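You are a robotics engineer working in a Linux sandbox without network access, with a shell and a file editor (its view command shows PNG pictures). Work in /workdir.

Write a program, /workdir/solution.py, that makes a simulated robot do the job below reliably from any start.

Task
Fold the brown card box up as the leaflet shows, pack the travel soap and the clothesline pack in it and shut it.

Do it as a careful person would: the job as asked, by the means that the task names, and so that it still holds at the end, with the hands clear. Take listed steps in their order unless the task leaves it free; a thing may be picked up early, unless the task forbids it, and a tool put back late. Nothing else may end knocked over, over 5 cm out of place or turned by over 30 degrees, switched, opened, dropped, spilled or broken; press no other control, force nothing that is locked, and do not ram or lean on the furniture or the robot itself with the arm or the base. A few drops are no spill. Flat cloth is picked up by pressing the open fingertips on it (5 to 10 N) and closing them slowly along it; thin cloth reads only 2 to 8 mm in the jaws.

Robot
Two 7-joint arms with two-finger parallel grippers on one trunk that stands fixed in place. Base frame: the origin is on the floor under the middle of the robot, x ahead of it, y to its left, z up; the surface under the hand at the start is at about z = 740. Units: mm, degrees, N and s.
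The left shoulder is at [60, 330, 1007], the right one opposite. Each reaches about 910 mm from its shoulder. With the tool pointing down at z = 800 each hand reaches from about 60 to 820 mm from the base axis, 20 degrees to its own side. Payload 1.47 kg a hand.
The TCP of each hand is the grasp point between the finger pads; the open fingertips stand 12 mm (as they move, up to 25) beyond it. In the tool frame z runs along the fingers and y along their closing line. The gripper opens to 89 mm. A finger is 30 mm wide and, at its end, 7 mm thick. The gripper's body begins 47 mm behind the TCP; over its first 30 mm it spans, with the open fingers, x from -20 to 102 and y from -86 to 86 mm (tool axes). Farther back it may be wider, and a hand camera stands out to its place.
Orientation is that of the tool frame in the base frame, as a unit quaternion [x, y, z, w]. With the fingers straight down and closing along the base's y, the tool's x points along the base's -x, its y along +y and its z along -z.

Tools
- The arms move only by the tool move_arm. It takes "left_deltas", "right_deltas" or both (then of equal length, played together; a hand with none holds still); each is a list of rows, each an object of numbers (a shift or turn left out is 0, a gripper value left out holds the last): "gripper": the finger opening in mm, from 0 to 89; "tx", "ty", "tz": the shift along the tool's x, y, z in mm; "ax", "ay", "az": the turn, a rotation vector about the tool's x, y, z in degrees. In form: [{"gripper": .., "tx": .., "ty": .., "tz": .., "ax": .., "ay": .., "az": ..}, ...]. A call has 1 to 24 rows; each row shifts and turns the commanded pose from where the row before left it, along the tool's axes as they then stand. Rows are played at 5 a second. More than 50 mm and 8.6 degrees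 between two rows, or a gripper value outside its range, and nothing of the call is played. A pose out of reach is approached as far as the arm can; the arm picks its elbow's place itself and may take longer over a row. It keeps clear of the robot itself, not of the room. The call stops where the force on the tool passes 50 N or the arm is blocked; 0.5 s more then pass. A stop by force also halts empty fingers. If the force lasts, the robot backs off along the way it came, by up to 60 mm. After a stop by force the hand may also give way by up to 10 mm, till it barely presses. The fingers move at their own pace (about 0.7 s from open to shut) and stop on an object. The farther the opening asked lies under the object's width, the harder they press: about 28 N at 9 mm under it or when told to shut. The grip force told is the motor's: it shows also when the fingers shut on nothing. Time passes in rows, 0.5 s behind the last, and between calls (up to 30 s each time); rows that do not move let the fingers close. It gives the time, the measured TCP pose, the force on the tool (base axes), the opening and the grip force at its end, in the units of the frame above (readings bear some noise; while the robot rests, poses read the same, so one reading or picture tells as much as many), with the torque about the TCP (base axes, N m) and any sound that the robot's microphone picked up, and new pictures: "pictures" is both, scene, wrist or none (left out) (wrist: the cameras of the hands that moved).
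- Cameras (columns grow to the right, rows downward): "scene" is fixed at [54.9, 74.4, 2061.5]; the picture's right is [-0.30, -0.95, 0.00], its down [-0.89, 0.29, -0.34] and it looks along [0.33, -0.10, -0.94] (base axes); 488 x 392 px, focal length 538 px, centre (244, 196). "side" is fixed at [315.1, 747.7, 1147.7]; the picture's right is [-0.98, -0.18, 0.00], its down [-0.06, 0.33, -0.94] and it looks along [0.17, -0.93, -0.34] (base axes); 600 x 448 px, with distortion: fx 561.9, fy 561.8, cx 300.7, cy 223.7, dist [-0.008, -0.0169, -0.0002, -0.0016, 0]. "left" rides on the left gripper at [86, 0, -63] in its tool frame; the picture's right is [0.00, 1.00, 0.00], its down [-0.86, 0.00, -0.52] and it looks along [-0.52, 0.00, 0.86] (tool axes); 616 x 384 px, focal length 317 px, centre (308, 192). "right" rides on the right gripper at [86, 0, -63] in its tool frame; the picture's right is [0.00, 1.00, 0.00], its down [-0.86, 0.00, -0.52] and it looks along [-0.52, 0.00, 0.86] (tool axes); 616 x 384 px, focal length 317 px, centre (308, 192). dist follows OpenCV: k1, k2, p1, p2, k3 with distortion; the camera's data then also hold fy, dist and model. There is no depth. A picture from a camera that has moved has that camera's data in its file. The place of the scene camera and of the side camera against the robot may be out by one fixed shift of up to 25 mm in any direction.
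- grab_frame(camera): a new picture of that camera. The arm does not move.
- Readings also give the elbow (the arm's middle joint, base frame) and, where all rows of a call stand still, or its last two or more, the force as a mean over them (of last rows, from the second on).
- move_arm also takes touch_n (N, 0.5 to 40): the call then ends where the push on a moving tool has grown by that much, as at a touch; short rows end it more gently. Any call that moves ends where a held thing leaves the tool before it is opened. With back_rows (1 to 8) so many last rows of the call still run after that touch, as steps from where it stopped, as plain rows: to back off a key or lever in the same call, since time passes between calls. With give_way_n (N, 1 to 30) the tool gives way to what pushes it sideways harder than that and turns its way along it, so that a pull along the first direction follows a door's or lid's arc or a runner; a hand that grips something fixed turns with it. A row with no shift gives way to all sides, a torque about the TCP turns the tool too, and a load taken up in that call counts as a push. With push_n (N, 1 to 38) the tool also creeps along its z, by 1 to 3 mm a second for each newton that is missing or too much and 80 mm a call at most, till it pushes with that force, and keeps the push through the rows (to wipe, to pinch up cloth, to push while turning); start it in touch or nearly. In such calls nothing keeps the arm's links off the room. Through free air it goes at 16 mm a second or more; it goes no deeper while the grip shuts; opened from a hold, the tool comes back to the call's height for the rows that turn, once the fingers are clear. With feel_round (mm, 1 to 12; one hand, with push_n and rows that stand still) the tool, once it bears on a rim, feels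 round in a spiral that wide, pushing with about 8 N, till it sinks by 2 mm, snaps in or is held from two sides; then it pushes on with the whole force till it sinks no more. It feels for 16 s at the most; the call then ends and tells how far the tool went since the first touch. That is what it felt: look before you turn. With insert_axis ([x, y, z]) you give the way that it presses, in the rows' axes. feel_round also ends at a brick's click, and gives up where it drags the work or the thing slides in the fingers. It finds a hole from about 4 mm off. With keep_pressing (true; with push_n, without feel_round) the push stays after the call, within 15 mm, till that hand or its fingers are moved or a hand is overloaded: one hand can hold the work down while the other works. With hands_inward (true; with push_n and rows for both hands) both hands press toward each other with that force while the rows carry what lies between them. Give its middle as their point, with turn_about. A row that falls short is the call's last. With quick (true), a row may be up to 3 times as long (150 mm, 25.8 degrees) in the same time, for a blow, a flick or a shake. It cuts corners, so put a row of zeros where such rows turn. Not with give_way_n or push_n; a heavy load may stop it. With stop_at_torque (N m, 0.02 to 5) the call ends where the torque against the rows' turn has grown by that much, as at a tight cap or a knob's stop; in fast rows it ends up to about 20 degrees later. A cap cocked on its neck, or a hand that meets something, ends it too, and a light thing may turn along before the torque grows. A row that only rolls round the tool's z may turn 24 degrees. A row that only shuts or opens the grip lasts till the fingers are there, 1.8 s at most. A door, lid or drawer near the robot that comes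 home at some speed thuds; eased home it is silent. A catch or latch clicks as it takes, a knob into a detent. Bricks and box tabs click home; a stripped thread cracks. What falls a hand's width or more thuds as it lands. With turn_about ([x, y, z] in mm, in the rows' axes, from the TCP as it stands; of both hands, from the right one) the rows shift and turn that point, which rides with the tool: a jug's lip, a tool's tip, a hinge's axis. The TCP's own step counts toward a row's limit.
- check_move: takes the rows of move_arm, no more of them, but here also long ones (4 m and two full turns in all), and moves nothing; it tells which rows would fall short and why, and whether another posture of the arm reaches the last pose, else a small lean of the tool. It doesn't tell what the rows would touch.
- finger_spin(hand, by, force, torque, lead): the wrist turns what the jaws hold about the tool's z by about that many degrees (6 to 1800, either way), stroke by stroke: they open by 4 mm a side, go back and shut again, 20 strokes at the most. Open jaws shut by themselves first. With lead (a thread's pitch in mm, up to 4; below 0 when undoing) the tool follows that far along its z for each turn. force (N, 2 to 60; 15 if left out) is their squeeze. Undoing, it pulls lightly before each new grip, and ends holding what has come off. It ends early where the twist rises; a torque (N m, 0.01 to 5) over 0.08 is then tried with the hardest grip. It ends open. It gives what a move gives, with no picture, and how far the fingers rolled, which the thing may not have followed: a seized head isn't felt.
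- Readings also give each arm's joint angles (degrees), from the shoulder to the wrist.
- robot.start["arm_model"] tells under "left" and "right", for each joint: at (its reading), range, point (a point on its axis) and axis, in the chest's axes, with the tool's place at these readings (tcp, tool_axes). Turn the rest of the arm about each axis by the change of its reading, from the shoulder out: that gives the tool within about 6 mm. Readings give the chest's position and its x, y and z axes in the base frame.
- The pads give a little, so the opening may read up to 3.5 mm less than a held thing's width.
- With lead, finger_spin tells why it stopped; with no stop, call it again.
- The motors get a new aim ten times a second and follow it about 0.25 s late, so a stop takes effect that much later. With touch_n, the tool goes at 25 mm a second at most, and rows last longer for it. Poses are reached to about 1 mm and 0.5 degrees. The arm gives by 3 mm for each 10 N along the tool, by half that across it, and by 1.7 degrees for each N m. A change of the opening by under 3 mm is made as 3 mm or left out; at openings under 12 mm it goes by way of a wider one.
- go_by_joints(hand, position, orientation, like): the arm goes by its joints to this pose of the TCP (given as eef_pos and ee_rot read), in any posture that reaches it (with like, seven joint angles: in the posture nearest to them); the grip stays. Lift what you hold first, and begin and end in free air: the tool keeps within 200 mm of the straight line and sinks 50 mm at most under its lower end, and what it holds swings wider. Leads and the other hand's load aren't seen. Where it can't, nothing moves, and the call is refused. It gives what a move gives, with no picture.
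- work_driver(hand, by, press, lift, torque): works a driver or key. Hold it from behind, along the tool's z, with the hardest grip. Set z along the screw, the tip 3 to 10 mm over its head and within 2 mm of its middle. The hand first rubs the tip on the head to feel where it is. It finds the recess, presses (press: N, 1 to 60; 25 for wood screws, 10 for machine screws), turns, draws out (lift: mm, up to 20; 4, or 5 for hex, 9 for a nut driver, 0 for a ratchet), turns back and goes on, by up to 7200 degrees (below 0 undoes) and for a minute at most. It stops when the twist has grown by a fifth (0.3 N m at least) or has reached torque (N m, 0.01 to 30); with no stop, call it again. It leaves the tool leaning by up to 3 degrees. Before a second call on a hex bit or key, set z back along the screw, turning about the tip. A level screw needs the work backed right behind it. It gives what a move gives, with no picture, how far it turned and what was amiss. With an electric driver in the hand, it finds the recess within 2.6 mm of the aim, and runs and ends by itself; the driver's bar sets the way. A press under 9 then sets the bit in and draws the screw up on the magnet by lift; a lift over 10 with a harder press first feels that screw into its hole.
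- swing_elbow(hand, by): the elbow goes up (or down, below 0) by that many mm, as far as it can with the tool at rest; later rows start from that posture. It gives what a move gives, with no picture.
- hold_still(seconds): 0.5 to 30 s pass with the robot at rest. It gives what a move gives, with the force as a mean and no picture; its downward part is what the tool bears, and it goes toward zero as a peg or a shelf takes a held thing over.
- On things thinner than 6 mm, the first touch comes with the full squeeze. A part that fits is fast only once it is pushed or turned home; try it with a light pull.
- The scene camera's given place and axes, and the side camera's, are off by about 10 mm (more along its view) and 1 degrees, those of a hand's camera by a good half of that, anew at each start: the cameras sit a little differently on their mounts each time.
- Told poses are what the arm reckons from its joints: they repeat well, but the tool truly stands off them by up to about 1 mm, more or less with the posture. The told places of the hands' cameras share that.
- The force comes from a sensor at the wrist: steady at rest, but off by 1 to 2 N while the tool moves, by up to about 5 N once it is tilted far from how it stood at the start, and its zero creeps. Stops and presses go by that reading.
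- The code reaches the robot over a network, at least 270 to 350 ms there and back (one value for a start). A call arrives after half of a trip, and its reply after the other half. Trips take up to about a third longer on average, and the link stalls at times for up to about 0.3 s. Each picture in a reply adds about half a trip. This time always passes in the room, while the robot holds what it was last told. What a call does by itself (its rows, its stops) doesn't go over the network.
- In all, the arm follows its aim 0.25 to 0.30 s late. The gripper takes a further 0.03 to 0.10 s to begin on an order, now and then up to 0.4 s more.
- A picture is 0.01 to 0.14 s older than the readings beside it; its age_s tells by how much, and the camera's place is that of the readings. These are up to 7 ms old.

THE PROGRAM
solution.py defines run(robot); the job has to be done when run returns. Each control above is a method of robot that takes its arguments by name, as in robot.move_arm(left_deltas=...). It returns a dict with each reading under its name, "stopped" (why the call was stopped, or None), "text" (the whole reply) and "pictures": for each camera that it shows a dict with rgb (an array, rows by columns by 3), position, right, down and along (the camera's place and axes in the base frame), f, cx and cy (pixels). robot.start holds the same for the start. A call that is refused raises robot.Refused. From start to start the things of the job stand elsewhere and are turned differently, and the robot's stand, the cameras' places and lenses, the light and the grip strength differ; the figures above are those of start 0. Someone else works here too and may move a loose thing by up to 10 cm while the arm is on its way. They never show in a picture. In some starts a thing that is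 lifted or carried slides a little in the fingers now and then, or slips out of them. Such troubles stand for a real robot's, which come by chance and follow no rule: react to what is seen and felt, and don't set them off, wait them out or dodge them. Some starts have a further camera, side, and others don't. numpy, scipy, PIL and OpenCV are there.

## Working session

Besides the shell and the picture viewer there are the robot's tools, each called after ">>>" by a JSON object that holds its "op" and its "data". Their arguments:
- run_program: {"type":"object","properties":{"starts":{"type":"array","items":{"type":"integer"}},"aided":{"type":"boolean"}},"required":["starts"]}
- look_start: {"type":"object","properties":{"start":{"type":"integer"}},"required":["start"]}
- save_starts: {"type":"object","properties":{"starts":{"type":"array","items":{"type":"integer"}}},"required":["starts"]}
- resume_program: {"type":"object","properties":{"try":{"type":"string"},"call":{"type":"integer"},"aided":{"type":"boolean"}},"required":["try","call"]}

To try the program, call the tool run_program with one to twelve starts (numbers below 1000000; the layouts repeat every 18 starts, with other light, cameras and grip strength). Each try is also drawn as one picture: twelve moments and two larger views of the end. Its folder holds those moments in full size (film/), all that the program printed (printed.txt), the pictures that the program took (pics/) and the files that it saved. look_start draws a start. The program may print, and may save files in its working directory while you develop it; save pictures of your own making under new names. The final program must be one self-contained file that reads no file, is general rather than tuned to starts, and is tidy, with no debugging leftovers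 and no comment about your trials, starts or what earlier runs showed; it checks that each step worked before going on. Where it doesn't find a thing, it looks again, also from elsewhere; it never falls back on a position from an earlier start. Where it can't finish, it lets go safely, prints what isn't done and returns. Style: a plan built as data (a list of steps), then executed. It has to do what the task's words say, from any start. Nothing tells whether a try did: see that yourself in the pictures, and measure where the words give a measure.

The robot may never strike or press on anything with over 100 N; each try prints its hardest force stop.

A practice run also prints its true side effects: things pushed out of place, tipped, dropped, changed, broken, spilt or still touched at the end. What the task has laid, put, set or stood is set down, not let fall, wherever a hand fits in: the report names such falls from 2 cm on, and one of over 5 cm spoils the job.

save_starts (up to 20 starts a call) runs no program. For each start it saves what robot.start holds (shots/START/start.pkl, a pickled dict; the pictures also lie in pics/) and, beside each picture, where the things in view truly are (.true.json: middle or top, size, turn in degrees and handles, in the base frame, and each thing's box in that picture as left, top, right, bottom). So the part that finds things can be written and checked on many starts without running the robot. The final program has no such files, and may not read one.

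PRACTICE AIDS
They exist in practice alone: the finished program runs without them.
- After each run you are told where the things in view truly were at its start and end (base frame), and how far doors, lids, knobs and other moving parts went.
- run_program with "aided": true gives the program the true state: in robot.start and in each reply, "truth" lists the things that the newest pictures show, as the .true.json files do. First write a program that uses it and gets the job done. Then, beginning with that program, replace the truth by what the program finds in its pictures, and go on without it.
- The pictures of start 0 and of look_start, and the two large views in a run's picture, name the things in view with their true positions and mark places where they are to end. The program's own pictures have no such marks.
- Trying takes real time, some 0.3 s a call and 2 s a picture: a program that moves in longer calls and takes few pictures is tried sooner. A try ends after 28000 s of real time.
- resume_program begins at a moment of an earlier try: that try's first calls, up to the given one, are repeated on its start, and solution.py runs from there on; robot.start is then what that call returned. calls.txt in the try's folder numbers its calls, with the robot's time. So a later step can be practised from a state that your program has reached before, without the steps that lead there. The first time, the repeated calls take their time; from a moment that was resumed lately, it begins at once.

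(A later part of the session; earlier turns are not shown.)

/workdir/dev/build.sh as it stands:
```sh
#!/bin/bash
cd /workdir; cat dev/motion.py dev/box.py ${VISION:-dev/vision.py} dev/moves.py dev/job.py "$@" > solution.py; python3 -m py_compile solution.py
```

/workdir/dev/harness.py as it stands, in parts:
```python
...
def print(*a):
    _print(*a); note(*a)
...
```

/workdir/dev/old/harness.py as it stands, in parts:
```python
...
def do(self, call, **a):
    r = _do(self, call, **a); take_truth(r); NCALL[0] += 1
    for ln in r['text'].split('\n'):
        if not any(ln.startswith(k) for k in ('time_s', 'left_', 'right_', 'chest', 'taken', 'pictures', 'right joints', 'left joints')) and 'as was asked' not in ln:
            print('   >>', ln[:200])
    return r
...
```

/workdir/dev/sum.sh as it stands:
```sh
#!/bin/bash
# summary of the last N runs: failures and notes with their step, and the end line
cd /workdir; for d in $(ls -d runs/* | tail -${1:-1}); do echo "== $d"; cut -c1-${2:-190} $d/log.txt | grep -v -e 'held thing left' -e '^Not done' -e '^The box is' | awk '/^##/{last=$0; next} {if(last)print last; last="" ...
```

>>> {"op": "run_program", "data": {"starts": [15,9,5], "aided": true}}

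```text
start 15: the program ran to its end; ended at 429 s after 162 calls; force stops 0; side effects: kit box is still touched; picture: runs/032_start15/film.png
truly, at the start (base frame, mm): brown card box middle [380.0, -285.0, 741.0], turned -180.0 degrees; travel soap middle [364.0, 26.0, 753.0], turned -84.0 degrees; brown card box inside top [380.0, -287.0, 743.0], turned -180.0 degrees; clothesline pack middle [453.0, 35.0, 753.0], turned -84.0 degrees; blue goods tray middle [409.0, 31.0, 746.0], turned -84.0 degrees; brown card box inner wall middle [380.0, -105.0, 741.0], turned to -0.0 degrees (shut 90.0, open 0.0); brown card box wall top middle [380.0, -137.0, 741.0], turned to -0.0 degrees (shut 90.0, open 0.0); brown card box left front ear middle [491.0, -172.0, 741.0], turned to -0.0 degrees (shut 90.0, open 0.0); brown card box front wall middle [380.0, -169.0, 741.0], turned to -0.0 degrees (shut 90.0, open 0.0); brown card box right front ear middle [270.0, -173.0, 741.0], turned to -0.0 degrees (shut 90.0, open 0.0); brown card box left side middle [491.0, -285.0, 741.0], turned to -0.0 degrees (shut 90.0, open 0.0); brown card box back wall middle [381.0, -401.0, 741.0], turned to -0.0 degrees (shut 90.0, open 0.0); brown card box lid middle [381.0, -511.0, 741.0], turned to 0.0 degrees (shut 90.0, open 0.0); brown card box left lid wing middle [480.0, -515.0, 741.0], turned to 0.0 degrees (shut 90.0, open 0.0); brown card box left back ear middle [491.0, -398.0, 741.0], turned to 0.0 degrees (shut 90.0, open 0.0); brown card box right side middle [270.0, -285.0, 741.0], turned to -0.0 degrees (shut 90.0, open 0.0)
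truly, at the end (base frame, mm): brown card box middle [460.0, -318.0, 741.0], turned -180.0 degrees; travel soap middle [364.0, 26.0, 753.0], turned -84.0 degrees; brown card box inside top [460.0, -320.0, 743.0], turned -180.0 degrees; clothesline pack middle [453.0, 35.0, 753.0], turned -84.0 degrees; brown card box right back ear middle [406.0, -404.0, 772.0], turned to 85.8 degrees (shut 90.0, open 0.0); brown card box left back ear middle [517.0, -403.0, 774.0], turned to 85.7 degrees (shut 90.0, open 0.0); brown card box back wall middle [460.0, -434.0, 741.0], turned to 0.0 degrees (shut 90.0, open 0.0); brown card box right side middle [377.0, -318.0, 771.0], turned to 86.9 degrees (shut 90.0, open 0.0); brown card box left side middle [545.0, -317.0, 770.0], turned to 82.0 degrees (shut 90.0, open 0.0); brown card box left front ear middle [516.0, -236.0, 774.0], turned to 92.5 degrees (shut 90.0, open 0.0); brown card box front wall middle [459.0, -202.0, 742.0], turned to 0.0 degrees (shut 90.0, open 0.0); brown card box wall top middle [459.0, -170.0, 742.0], turned to -0.0 degrees (shut 90.0, open 0.0); brown card box right front ear middle [370.0, -206.0, 770.0], turned to -12.1 degrees (shut 90.0, open 0.0); brown card box inner wall middle [458.0, -138.0, 742.0], turned to 0.0 degrees (shut 90.0, open 0.0); brown card box lid middle [461.0, -544.0, 741.0], turned to -0.0 degrees (shut 90.0, open 0.0); brown card box right lid wing middle [361.0, -548.0, 742.0], turned to 0.0 degrees (shut 90.0, open 0.0)
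truly, parts that move: brown card box inner wall turns from 90 (shut) to 0 (open) degrees: -0 at the start, -0 to -0 on the way, 0 at the end; brown card box wall top turns from 90 (shut) to 0 (open) degrees: -0 at the start, -0 to -0 on the way, -0 at the end; brown card box left front ear turns from 90 (shut) to 0 (open) degrees: -0 at the start, -27.4 to 155.1 on the way, 92.5 at the end; brown card box front wall turns from 90 (shut) to 0 (open) degrees: -0 at the start, -0 to -0 on the way, 0 at the end; brown card box right front ear turns from 90 (shut) to 0 (open) degrees: -0 at the start, -25.9 to -0 on the way, -12.1 at the end; brown card box left side turns from 90 (shut) to 0 (open) degrees: -0 at the start, -0 to 146.1 on the way, 82 at the end; brown card box back wall turns from 90 (shut) to 0 (open) degrees: -0 at the start, -0 to -0 on the way, 0 at the end; brown card box lid turns from 90 (shut) to 0 (open) degrees: 0 at the start, 0 to 0 on the way, -0 at the end
fold the right side up: the left arm fell short: stopped in row 7 (left hand): the arm was blocked; the commanded pose is now the measured one
fold the right side up: the left arm fell short: stopped in row 7 (left hand): the arm was blocked; the commanded pose is now the measured one
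fold the left front ear in: the left arm fell short: out of reach
backing off: the left arm fell short: out of reach
fold the left front ear in: the left arm fell short: out of reach
backing off: the left arm fell short: out of reach
fold the left front ear in: the left arm fell short: out of reach
backing off: the left arm fell short: out of reach
Not done: fold the left front ear in; fold the right front ear in; roll the front wall over the ears; press the inner wall's tabs home; fold the back wall up; hold the lid down with the left hand; fold the lid's right wing; fold the lid's left wing; fold the lid's flap; raise the back wall and the lid; pack the clothesline pack; pack the travel soap; shut the lid

start 9: the program ran to its end; ended at 598 s after 252 calls; force stops 0; side effects: none; picture: runs/032_start9/film.png
truly, at the start (base frame, mm): brown card box middle [603.0, -146.0, 741.0], turned 158.0 degrees; travel soap middle [515.0, 140.0, 753.0], turned -90.0 degrees; brown card box inside top [603.0, -148.0, 743.0], turned 158.0 degrees; clothesline pack middle [605.0, 140.0, 753.0], turned -90.0 degrees; brown card box right back ear middle [458.0, -209.0, 741.0], turned to 0.0 degrees (shut 90.0, open 0.0); brown card box right lid wing middle [424.0, -322.0, 741.0], turned to 0.0 degrees (shut 90.0, open 0.0); brown card box back wall middle [560.0, -254.0, 741.0], turned to -0.0 degrees (shut 90.0, open 0.0); brown card box lid middle [518.0, -356.0, 741.0], turned to 0.0 degrees (shut 90.0, open 0.0); brown card box right side middle [501.0, -105.0, 741.0], turned to -0.0 degrees (shut 90.0, open 0.0); brown card box lid flap middle [478.0, -454.0, 741.0], turned to 0.0 degrees (shut 90.0, open 0.0); brown card box left lid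 wing middle [609.0, -397.0, 741.0], turned to 0.0 degrees (shut 90.0, open 0.0); brown card box left back ear middle [663.0, -292.0, 741.0], turned to 0.0 degrees (shut 90.0, open 0.0); brown card box left side middle [706.0, -188.0, 741.0], turned to -0.0 degrees (shut 90.0, open 0.0); brown card box right front ear middle [543.0, 0.0, 741.0], turned to -0.0 degrees (shut 90.0, open 0.0); blue goods tray middle [560.0, 140.0, 746.0], turned -90.0 degrees; brown card box front wall middle [647.0, -39.0, 741.0], turned to -0.0 degrees (shut 90.0, open 0.0)
truly, at the end (base frame, mm): brown card box middle [568.0, -54.0, 741.0], turned -179.0 degrees; travel soap middle [515.0, 140.0, 753.0], turned -90.0 degrees; brown card box inside top [568.0, -56.0, 743.0], turned -179.0 degrees; clothesline pack middle [576.0, 132.0, 753.0], turned -92.0 degrees; brown card box lid middle [570.0, -280.0, 745.0], turned to -1.2 degrees (shut 90.0, open 0.0); brown card box right lid wing middle [471.0, -285.0, 745.0], turned to 0.1 degrees (shut 90.0, open 0.0); brown card box left lid wing middle [670.0, -283.0, 745.0], turned to 0.1 degrees (shut 90.0, open 0.0); brown card box lid flap middle [571.0, -386.0, 747.0], turned to 1.3 degrees (shut 90.0, open 0.0); brown card box back wall middle [569.0, -170.0, 743.0], turned to 2.1 degrees (shut 90.0, open 0.0); brown card box left back ear middle [621.0, -139.0, 771.0], turned to 85.6 degrees (shut 90.0, open 0.0); brown card box right back ear middle [517.0, -139.0, 771.0], turned to 86.5 degrees (shut 90.0, open 0.0); brown card box right side middle [486.0, -55.0, 771.0], turned to 89.6 degrees (shut 90.0, open 0.0); brown card box left side middle [650.0, -53.0, 771.0], turned to 89.5 degrees (shut 90.0, open 0.0); brown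 card box wall top middle [567.0, 30.0, 800.0], turned to 90.3 degrees (shut 90.0, open 0.0); box leaflet middle [890.0, -194.0, 873.0], turned -82.0 degrees; brown card box inner wall middle [567.0, 26.0, 771.0], turned to 89.0 degrees (shut 90.0, open 0.0)
truly, parts that move: brown card box right back ear turns from 90 (shut) to 0 (open) degrees: 0 at the start, -27.9 to 148.5 on the way, 86.5 at the end; brown card box right lid wing turns from 90 (shut) to 0 (open) degrees: 0 at the start, 0 to 0.1 on the way, 0.1 at the end; brown card box back wall turns from 90 (shut) to 0 (open) degrees: -0 at the start, -0.1 to 26.6 on the way, 2.1 at the end; brown card box lid turns from 90 (shut) to 0 (open) degrees: 0 at the start, -2.3 to 5.9 on the way, -1.2 at the end; brown card box right side turns from 90 (shut) to 0 (open) degrees: -0 at the start, -0 to 146.5 on the way, 89.6 at the end; brown card box lid flap turns from 90 (shut) to 0 (open) degrees: 0 at the start, 0 to 2.1 on the way, 1.3 at the end; brown card box left lid wing turns from 90 (shut) to 0 (open) degrees: 0 at the start, 0 to 0.1 on the way, 0.1 at the end; brown card box left back ear turns from 90 (shut) to 0 (open) degrees: 0 at the start, -26.6 to 147 on the way, 85.6 at the end
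fold the lid's right wing: the left arm fell short: stopped in row 7 (left hand): the arm was blocked; the commanded pose is now the measured one
fold the lid's right wing: the left arm fell short: stopped in row 7 (left hand): the arm was blocked; the commanded pose is now the measured one
fold the lid's right wing: the left arm fell short: stopped in row 7 (left hand): the arm was blocked; the commanded pose is now the measured one
Not done: fold the lid's right wing; fold the lid's left wing; fold the lid's flap; raise the back wall and the lid; pack the clothesline pack; pack the travel soap; shut the lid

start 5: the program ran to its end; ended at 1055 s after 465 calls; force stops 0; side effects: none; picture: runs/032_start5/film.png
truly, at the start (base frame, mm): brown card box middle [388.0, -125.0, 741.0], turned -169.0 degrees; travel soap middle [365.0, 240.0, 753.0], turned -90.0 degrees; brown card box inside top [389.0, -127.0, 743.0], turned -169.0 degrees; clothesline pack middle [455.0, 240.0, 753.0], turned -90.0 degrees; brown card box right side middle [280.0, -146.0, 741.0], turned to -0.0 degrees (shut 90.0, open 0.0); brown card box front wall middle [367.0, -12.0, 741.0], turned to -0.0 degrees (shut 90.0, open 0.0); brown card box back wall middle [410.0, -239.0, 741.0], turned to -0.0 degrees (shut 90.0, open 0.0); brown card box left side middle [497.0, -105.0, 741.0], turned to -0.0 degrees (shut 90.0, open 0.0); blue goods tray middle [410.0, 240.0, 746.0], turned -90.0 degrees; brown card box wall top middle [361.0, 20.0, 741.0], turned to -0.0 degrees (shut 90.0, open 0.0); brown card box right front ear middle [259.0, -35.0, 741.0], turned to -0.0 degrees (shut 90.0, open 0.0); brown card box right back ear middle [301.0, -257.0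, 741.0], turned to 0.0 degrees (shut 90.0, open 0.0); brown card box inner wall middle [355.0, 51.0, 741.0], turned to 0.0 degrees (shut 90.0, open 0.0); brown card box left front ear middle [476.0, 6.0, 741.0], turned to -0.0 degrees (shut 90.0, open 0.0); brown card box left back ear middle [518.0, -216.0, 741.0], turned to 0.0 degrees (shut 90.0, open 0.0); brown card box lid middle [430.0, -348.0, 741.0], turned to 0.0 degrees (shut 90.0, open 0.0)
truly, at the end (base frame, mm): brown card box middle [461.0, -15.0, 741.0], turned 180.0 degrees; travel soap middle [460.0, 4.0, 751.0], turned 180.0 degrees; brown card box inside top [461.0, -17.0, 743.0], turned 180.0 degrees; clothesline pack middle [463.0, -61.0, 751.0], turned -180.0 degrees; brown card box wall top middle [461.0, 68.0, 800.0], turned to 90.2 degrees (shut 90.0, open 0.0); brown card box front wall middle [461.0, 71.0, 771.0], turned to 89.5 degrees (shut 90.0, open 0.0); brown card box inner wall middle [461.0, 64.0, 771.0], turned to 89.1 degrees (shut 90.0, open 0.0); brown card box lid flap middle [461.0, 60.0, 768.0], turned to 85.5 degrees (shut 90.0, open 0.0); brown card box right front ear middle [409.0, 68.0, 770.0], turned to 89.6 degrees (shut 90.0, open 0.0); brown card box left front ear middle [513.0, 68.0, 770.0], turned to 89.6 degrees (shut 90.0, open 0.0); blue goods tray middle [410.0, 240.0, 746.0], turned -90.0 degrees; brown card box lid middle [461.0, -22.0, 796.0], turned to 94.3 degrees (shut 90.0, open 0.0); brown card box right lid wing middle [386.0, -20.0, 773.0], turned to 95.0 degrees (shut 90.0, open 0.0); brown card box left lid wing middle [537.0, -20.0, 773.0], turned to 93.8 degrees (shut 90.0, open 0.0); brown card box right side middle [380.0, -15.0, 771.0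], turned to 90.0 degrees (shut 90.0, open 0.0); brown card box left side middle [543.0, -15.0, 771.0], turned to 90.1 degrees (shut 90.0, open 0.0)
truly, parts that move: brown card box right side turns from 90 (shut) to 0 (open) degrees: -0 at the start, -0 to 145.9 on the way, 90 at the end; brown card box front wall turns from 90 (shut) to 0 (open) degrees: -0 at the start, -0 to 90.5 on the way, 89.5 at the end; brown card box back wall turns from 90 (shut) to 0 (open) degrees: -0 at the start, -0.1 to 90.4 on the way, 88 at the end; brown card box left side turns from 90 (shut) to 0 (open) degrees: -0 at the start, -0 to 146.7 on the way, 90.1 at the end; brown card box wall top turns from 90 (shut) to 0 (open) degrees: -0 at the start, -0.1 to 98 on the way, 90.2 at the end; brown card box right front ear turns from 90 (shut) to 0 (open) degrees: -0 at the start, -26.7 to 148.1 on the way, 89.6 at the end; brown card box right back ear turns from 90 (shut) to 0 (open) degrees: 0 at the start, -26.7 to 150 on the way, 89.5 at the end; brown card box inner wall turns from 90 (shut) to 0 (open) degrees: 0 at the start, 0 to 109.6 on the way, 89.1 at the end
fold the lid's right wing: the left arm fell short: stopped in row 7 (left hand): the arm was blocked; the commanded pose is now the measured one
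shut the lid: the flap has not entered the box
shut the lid: the flap has not entered the box
The box is folded, packed and shut.
```

```bash
cd /workdir && dev/sum.sh 3
```

```text
== runs/032_start15
## fold the right side up | call 35 t 79 |  box 440,-297,-180
   >> 37 stops so far: 1
   >> 37 stopped in row 7 (left hand): the arm was blocked; the commanded pose is now the measured one
fold the right side up: the left arm fell short: stopped in row 7 (left hand): the arm was blocked; the commanded pose is now the measured one
   >> 38 stops so far: 1
   >> 40 stops so far: 1
   >> 41 stops so far: 1
   >> 42 stops so far: 2
   >> 42 stopped in row 7 (left hand): the arm was blocked; the commanded pose is now the measured one
fold the right side up: the left arm fell short: stopped in row 7 (left hand): the arm was blocked; the commanded pose is now the measured one
   >> 43 stops so far: 2
   >> 45 stops so far: 2
   >> 46 stops so far: 2
   >> 47 stops so far: 2
   >> 48 stops so far: 2
   >> 49 stops so far: 2
   >> 50 stops so far: 2
   >> 51 stops so far: 2
   >> 52 stops so far: 2
   >> 53 stops so far: 2
   >> 54 stops so far: 2
   >> 55 stops so far: 2
   >> 56 stops so far: 2
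   >> 57 stops so far: 2
== runs/032_start5
## press the inner wall's tabs home | call 176 t 423 | R=90 L=90 rb=88 lb=86 rf=90 lf=90 F=90 T=78 I=102 box 442,-147,-178
   >> 180 heard: click, click
## fold the lid's right wing | call 235 t 558 | R=90 L=90 rb=88 lb=86 rf~90 lf~90 F~90 T=91 I=88 B=3 box 461,-22,-180 tilt 3
   >> 236 stops so far: 1
   >> 236 stopped in row 7 (left hand): the arm was blocked; the commanded pose is now the measured one
fold the lid's right wing: the left arm fell short: stopped in row 7 (left hand): the arm was blocked; the commanded pose is now the measured one
   >> 237 stops so far: 1
   >> 239 stops so far: 1
   >> 240 stops so far: 1
   >> 241 stops so far: 1
   >> 242 stops so far: 1
   >> 243 stops so far: 1
   >> 244 stops so far: 1
   >> 245 stops so far: 1
   >> 246 stops so far: 1
   >> 247 stops so far: 1
   >> 248 stops so far: 1
   >> 249 stops so far: 1
   >> 250 stops so far: 1
   >> 251 stops so far: 1
   >> 252 stops so far: 1
   >> 253 stops so far: 1
   >> 254 stops so far: 1
   >> 255 stops so far: 1
== runs/032_start9
## roll the front wall over the ears | call 147 t 379 | R=86 L=88 rb=86 lb=84 rf=86 lf=87 box 557,-176,178
   >> 178 heard: click, click
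## fold the lid's right wing | call 241 t 575 | R=90 L=90 rb=86 lb=86 rf~90 lf~90 F=90 T=90 I=89 B=3 box 549,-34,-180 tilt 3
   >> 242 stops so far: 1
   >> 242 stopped in row 7 (left hand): the arm was blocked; the commanded pose is now the measured one
fold the lid's right wing: the left arm fell short: stopped in row 7 (left hand): the arm was blocked; the commanded pose is now the measured one
   >> 243 stops so far: 1
   >> 245 stops so far: 1
   >> 246 stops so far: 2
   >> 246 stopped in row 7 (left hand): the arm was blocked; the commanded pose is now the measured one
fold the lid's right wing: the left arm fell short: stopped in row 7 (left hand): the arm was blocked; the commanded pose is now the measured one
   >> 247 stops so far: 2
   >> 249 stops so far: 2
   >> 250 stops so far: 3
   >> 250 stopped in row 7 (left hand): the arm was blocked; the commanded pose is now the measured one
fold the lid's right wing: the left arm fell short: stopped in row 7 (left hand): the arm was blocked; the commanded pose is now the measured one
   >> 251 stops so far: 3
   >> 252 stops so far: 3
## end | call 252 real 1107 | R=90 L=90 rb=86 lb=86 rf~90 lf~90 F~90 T=90 I=89 B=2 box 568,-54,-179
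```

```bash
cd /workdir
sed -i "s/'right joints', 'left joints'))/'right joints', 'left joints', 'stops so far')) and 'as was asked' not in ln/" dev/harness.py
show(){ grep -E "^($2) " runs/$1/trace.txt | sed "s/\['push_n', 'keep_pressing', 'insert_axis'\]/PRESS/; s/R[=~].* \(B[=~]\)/\1/" | cut -c1-150; echo; }
show 032_start15 '2[89]|3[0-9]|4[0-4]'; show 032_start9 '23[0-9]|24[0-7]'; grep -h 'out of reach' runs/032_start15/log.txt | head -3 | cut -c1-200; grep -A6 '## fold the left front ear' runs/032_start15/trace.txt | cut -c1-120
```

```text
28 move  l [  1.1 -29.8 102.1] d[-1.1 -0.2 -2.1] F[ 0.3 -0.  -0.4] w0.0 q4=86 q7=132  box 439,-295,-180
29 move ['touch_n'] l [  0.9 -29.4  14.4] d[-0.9 -0.6 -0.4] F[ 0.1 -0.   0.1] w0.0 q4=87 q7=128  box 439,-295,-180
30 move  l [  0.7 -29.6   3.9] d[-0.7 -0.4 -3.9] F[ 0.8 -1.6  4.9] w0.0 q4=86 q7=127  box 439,-296,-180
31 move PRESS l [  0.1 -28.3   3.6] d[-0.1 -1.7 -3.6] F[ 2.6 -4.3 13.9] w0.0 q4=86 q7=127  box 440,-297,-180
32 move PRESS l [  0.  -28.    3.4] d[ 0.  -0.3  0.3] F[ 2.9 -2.6 32.8] w0.0 q4=88 q7=126  box 440,-297,-180
33 move PRESS l [  0.1 -27.9   3.4] d[-0. -0. -0.] F[ 2.  -0.2 33.4] w0.0 q4=88 q7=125  box 440,-297,-180
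34 move  r [ -0.9  73.  200.2] d[ 0.9 -0.9 -0.2] F[-0.5  0.3 -0.2] w88.8 q4=137 q7=73  box 440,-297,-180
35 grab ['camera']  box 440,-297,-180
36 move PRESS l [  0.1 -28.1   3.4] d[ 0.   0.1 -0. ] F[-1.1 -0.6 33.6] w0.0 q4=89 q7=125  box 440,-297,-180
37 move PRESS l [  0.1 -29.    4. ] d[-0.1  0.9 -0.6] F[ 0.2 -0.2  1.3] w0.0 q4=90 q7=125  box 439,-296,-180
38 move  r [  0.5  78.8 200.6] d[-0.5  0.9 -0.6] F[-0.2  0.3 -0.1] w88.8 q4=137 q7=72  box 439,-297,-180
39 grab ['camera']  box 439,-297,-180
40 move PRESS l [  1.  -19.5   9.4] d[ 0.2 -0.9  0. ] F[ 1.  -3.3 33. ] w0.0 q4=92 q7=123  box 440,-297,-180
41 move PRESS l [  1.  -19.5   9.5] d[-0.   0.  -0.1] F[-1.2 -0.1 34.1] w0.0 q4=92 q7=123  box 440,-297,-180
42 move PRESS l [  1.6 -20.3  10.2] d[-0.6  0.8 -0.7] F[ 0.4 -0.4  2.5] w0.0 q4=93 q7=122  box 439,-296,-180
43 move  r [  0.7  79.3 200.5] d[-0.7  0.4 -0.5] F[-0.2  0.2 -0.1] w88.8 q4=137 q7=72  box 439,-297,-180
44 grab ['camera']  box 439,-297,-180

230 move  l [ -0.8 -83.1 100.7] d[ 0.5  0.3 -0.2] F[-0.4  0.2  0. ] w34.0 q4=103 q7=21 B=3 D=-2 box 548,-33,-180
231 move  r [  1.3 330.3 239.2] d[-1.3 -0.3  0.8] F[-0.4 -0.9 -0.2] w88.8 q4=111 q7=85 B=3 D~-2 box 548,-33,-180
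232 move  l [ -1.  -84.5 184. ] d[-0.4  0.2  0.6] F[-0.5  0.2  0.5] w33.6 q4=98 q7=23 B~3 D=-2 box 548,-33,-180
233 move  l [ 49.  165.9 184.4] d[ 0.1 -0.   0.2] F[-0.2  0.4  0.1] w88.8 q4=90 q7=122 B=3 D=-2 box 548,-33,-180
234 grab ['camera'] B=3 D=-2 box 548,-33,-180
235 move  l [ -0.2 225.3 100.2] d[ 0.2 -0.3 -0.2] F[-0.2 -0.4  0.5] w0.0 q4=56 q7=118 B=3 D=-2 box 548,-33,-180
236 move ['touch_n'] l [ -0.1 226.2  14. ] d[ 0.1 -1.2  0. ] F[-0.6  0.9 -0.1] w0.0 q4=57 q7=114 B=3 D=-2 box 548,-33,-180
237 move  l [ -1.2 227.    4.7] d[ 1.2 -2.  -4.7] F[ 1.7 -2.2  5.6] w0.0 q4=56 q7=114 B=3 box 549,-34,-180 tilt 3
238 move PRESS l [ -1.5 227.3   4.4] d[ 1.5 -2.3 -4.4] F[ 5.4 -5.8 13.9] w0.0 q4=56 q7=114 B=3 box 549,-34,-180 tilt 3
239 move PRESS l [ -1.5 227.3   4.3] d[-0.  -0.   0.1] F[ 1.5 -1.3 32.7] w0.0 q4=60 q7=111 B=3 box 549,-34,-180 tilt 3
240 move  r [ -0.2 327.9 200.2] d[ 0.2 -0.6 -0.2] F[-0.4 -0.8 -0.1] w88.8 q4=115 q7=85 B=3 box 549,-34,-180 tilt 3
241 grab ['camera'] B=3 box 549,-34,-180 tilt 3
242 move PRESS l [ -1.2 227.    5.1] d[-0.4  0.3 -0.8] F[ 0.8 -1.1  1.7] w0.0 q4=62 q7=110 B=3 box 549,-34,-180 tilt 3
243 move  r [ -0.2 336.8 199.5] d[ 0.2 -0.1  0.5] F[-0.5 -0.4 -0.4] w88.8 q4=115 q7=83 B=3 box 549,-34,-180 tilt 3
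244 grab ['camera'] B=3 box 549,-34,-180 tilt 3
245 move PRESS l [  0.1 236.7  10.1] d[-0.  -0.   0.3] F[ 1.7 -1.4 32.1] w0.0 q4=65 q7=107 B=3 box 549,-34,-180 tilt 3
246 move PRESS l [  0.4 236.3  10.8] d[-0.3  0.4 -0.7] F[ 1.4 -1.5  2.5] w0.0 q4=66 q7=107 B=3 box 549,-34,-180 tilt 3
247 move  r [  0.1 336.7 199.7] d[-0.1 -0.4  0.3] F[-0.7 -0.5 -0.5] w88.8 q4=115 q7=83 B=3 box 549,-34,-180 tilt 3

   >> 138 left hand out of reach, approached as far as the arm can: row 1 (row 1: the arm is stretched; short by 5.0 mm and 1.0 degrees)
   >> 139 left hand out of reach, approached as far as the arm can: row 2 (row 2: the arm is stretched; short by 17.0 mm and 0.0 degrees)
fold the left front ear in: the left arm fell short: out of reach
# ## fold the left front ear in | call 129 t 328 | R=87 L=87 rb=86 lb=86 rf=-12 lf=-13 box 459,-318,-180
130 move  l [-131.9 -117.7   91.3] d[-2.1 -3.6 -1.3] F[0.  0.7 0.4] w0.0 q4=41 q7=129 R=87 L=87 rb=86 lb=86 rf=-12 lf=-1
#    >> 130 stops so far: 2
131 move ['touch_n'] l [-133.4 -119.6   19.6] d[-0.6 -1.7  0.4] F[-0.3 -0.5 -0.2] w0.0 q4=46 q7=127 R=87 L=87 rb=86 lb=8
#    >> 131 stops so far: 2
132 move  l [-32.2 -78.2   8.9] d[-17.7  19.8   1.1] F[-0.1 -1.3 -0.4] w0.0 q4=70 q7=134 R=87 L=88 rb=86 lb=86 rf=-12 lf
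#    >> 132 stops so far: 2
```

```bash
cd /workdir && awk '/## shut the lid/{p=1} p' runs/032_start5/trace.txt | sed "s/R[=~].* \(B[=~]\)/\1/; s/ q4=[0-9]* q7=-*[0-9]*//; s/rw.* fl/fl/" | cut -c1-130 | sed -n '14,38p'; grep -n 'heard\|##' runs/032_start9/log.txt | cut -c1-150 | tail -12; for c in $(seq 1 252); do :; done; python3 - <<'E'
import pickle
for r in ('032_start9','032_start5','032_start15'):
    S=pickle.load(open(f'/workdir/runs/{r}/shots.pkl','rb')); last=None
    for s in S:
        t=s['truth'].get('clothesline pack')
        if t and t['centre']!=last: print(r,s['call'],s['step'],t['centre'],'clothesline pack' in s['fresh']); last=t['centre']
E
```

```text
#    >> 372 stops so far: 1
373 move  r [  0.5 370.  149.9] d[-0.5 -0.   0.1] F[-0.1 -0.   0. ] w0.0 B~27 fl=61 box 461,-21,180
#    >> 373 stops so far: 1
374 move ['touch_n'] r [  0.6 370.   44.3] d[-0.6 -0.   0.7] F[ 0.1  0.3 -0.1] w0.0 B~27 fl=61 box 461,-21,180
#    >> 374 stops so far: 1
375 move  r [  0.2 172.6 158.7] d[  -0.2 -176.2  -14.9] F[ 0.2  0.5 -0.3] w0.0 B~27 D=3 fl=61 box 461,-21,180
#    >> 375 stops so far: 1
376 move  r [ -0.7  -3.6 143.1] d[0.7 0.1 0.7] F[0.9 0.8 0.7] w0.0 B=90 D=48 fl=61 box 462,-20,-180
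#    >> 376 stops so far: 1
377 move  r [-0.3 75.1 96.7] d[ 0.3 -0.6  0.6] F[-0.2  0.4  1.5] w70.6 B=90 D=54 fl=61 box 462,-21,-180
#    >> 377 stops so far: 1
378 move  r [-0.4 73.9 91.3] d[0.4 0.1 0.2] F[0.1 0.6 1.9] w70.6 B=90 D=59 fl=61 box 462,-20,-180
#    >> 378 stops so far: 1
379 move  r [-0.7 71.9 85.1] d[0.7 0.1 1.1] F[0.2 0.5 1.5] w70.6 B=90 D=65 fl=61 box 462,-20,-180
#    >> 379 stops so far: 1
380 move  r [-0.8 70.6 82.7] d[ 0.8 -0.4  0.4] F[-0.5  1.3  1.6] w70.6 B=90 D=68 fl=61 box 462,-20,-180
#    >> 380 stops so far: 1
381 move  r [ 0.3 67.2 82.5] d[-0.3 -0.3  1. ] F[0.3 0.9 0.9] w70.6 B=90 D=68 fl=61 box 462,-20,-180
#    >> 381 stops so far: 1
382 move  l [  -0.5 -118.6   67.3] d[ 0.5  0.6 -0.3] F[-0.1 -0.5  0. ] w50.0 B=90 D=68 fl=61 box 462,-20,-180
#    >> 382 stops so far: 1
383 move  l [ -0.5 -72.9  66.4] d[0.5 0.9 0.6] F[ 0.  -1.9 -1.6] w50.0 B=88 D=67 fl=99 box 462,-20,-180
#    >> 383 stops so far: 1
384 move  r [-1.  65.3 82.9] d[ 1.  -0.6 -0.8] F[0.1 1.1 2.9] w70.9 B=89 D=71 fl=105 box 462,-20,-180
#    >> 384 stops so far: 1
6:## fold the left back ear in | call 87 t 217 | R=87 L=87 rb=-13 lb=-13 rf=-13 lf=-13 box 555,-176,178
7:## fold the right back ear in | call 99 t 252 | R=87 L=87 rb=-13 lb=84 rf=-13 lf=-13 box 556,-176,178
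8:## hold the floor down with the right hand | call 111 t 287 | R=88 L=87 rb=86 lb=84 rf=-13 lf=-13 box 556,-176,178
9:## fold the left front ear in | call 123 t 310 | R=88 L=87 rb=86 lb=84 rf=-13 lf=-13 box 557,-176,178
10:## fold the right front ear in | call 135 t 345 | R=88 L=88 rb=86 lb=84 rf=-13 lf=87 box 557,-176,178
11:## roll the front wall over the ears | call 147 t 379 | R=86 L=88 rb=86 lb=84 rf=86 lf=87 box 557,-176,178
13:   >> 178 heard: click, click
15:## press the inner wall's tabs home | call 183 t 444 | R=90 L=90 rb=86 lb=84 rf=90 lf=90 F=90 T=81 I=98 box 557,-175,178
16:## fold the back wall up | call 202 t 472 | R=90 L=90 rb=86 lb=84 rf=90 lf=90 F=90 T=91 I=88 box 557,-175,178
17:## hold the lid down with the left hand | call 230 t 554 | R=90 L=90 rb=87 lb=86 rf=90 lf=90 F=90 T=90 I=89 B=3 D=-2 box 548,-33,-180
18:## fold the lid's right wing | call 241 t 575 | R=90 L=90 rb=86 lb=86 rf~90 lf~90 F=90 T=90 I=89 B=3 box 549,-34,-180 tilt 3
35:## end | call 252 real 1107 | R=90 L=90 rb=86 lb=86 rf~90 lf~90 F~90 T=90 I=89 B=2 box 568,-54,-179
032_start9 2 find the card, the goods and the free table [605.0, 140.0, 753.0] True
032_start9 202 press the inner wall's tabs home [576.0, 132.0, 753.0] True
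032_start5 2 find the card, the goods and the free table [455.0, 240.0, 753.0] True
032_start5 339 pack the clothesline pack [455.0, 240.0, 823.0] True
032_start5 347 pack the clothesline pack [463.0, -64.0, 751.0] True
032_start5 365 pack the travel soap [463.0, -66.0, 751.0] True
032_start5 401 shut the lid [464.0, -66.0, 751.0] True
032_start5 433 shut the lid [463.0, -64.0, 751.0] True
032_start5 463 shut the lid [463.0, -61.0, 751.0] True
032_start15 2 find the card, the goods and the free table [453.0, 35.0, 753.0] True
```

```bash
cd /workdir && ls dev runs | head -100 && wc -l dev/*.py
```

```text
dev:
box.py
build.sh
harness.py
job.py
last.sh
layouts.py
lib0.py
motion.py
moves.py
old
rect.py
sol_030.py
sum.sh
vision.py
vision_truth.py

runs:
002_start12
003_start10
004_start1
005_start1
006_start1
007_start1
008_start14
009_start14
010_start14
011_start14
012_start14
013_start14
014_start14
015_start14
016_start14
017_start14
018_start14
019_start14
020_start16
021_start16
022_start14
022_start16
023_start16
024_start16
025_start16
026_start16
027_start16
028_start16
029_start16
030_start16
031_start15
031_start5
031_start9
032_start15
032_start5
032_start9
   30 dev/box.py
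   60 dev/harness.py
  315 dev/job.py
   28 dev/layouts.py
   68 dev/lib0.py
  319 dev/motion.py
  265 dev/moves.py
   13 dev/rect.py
  763 dev/sol_030.py
   22 dev/vision.py
   22 dev/vision_truth.py
 1905 total
```

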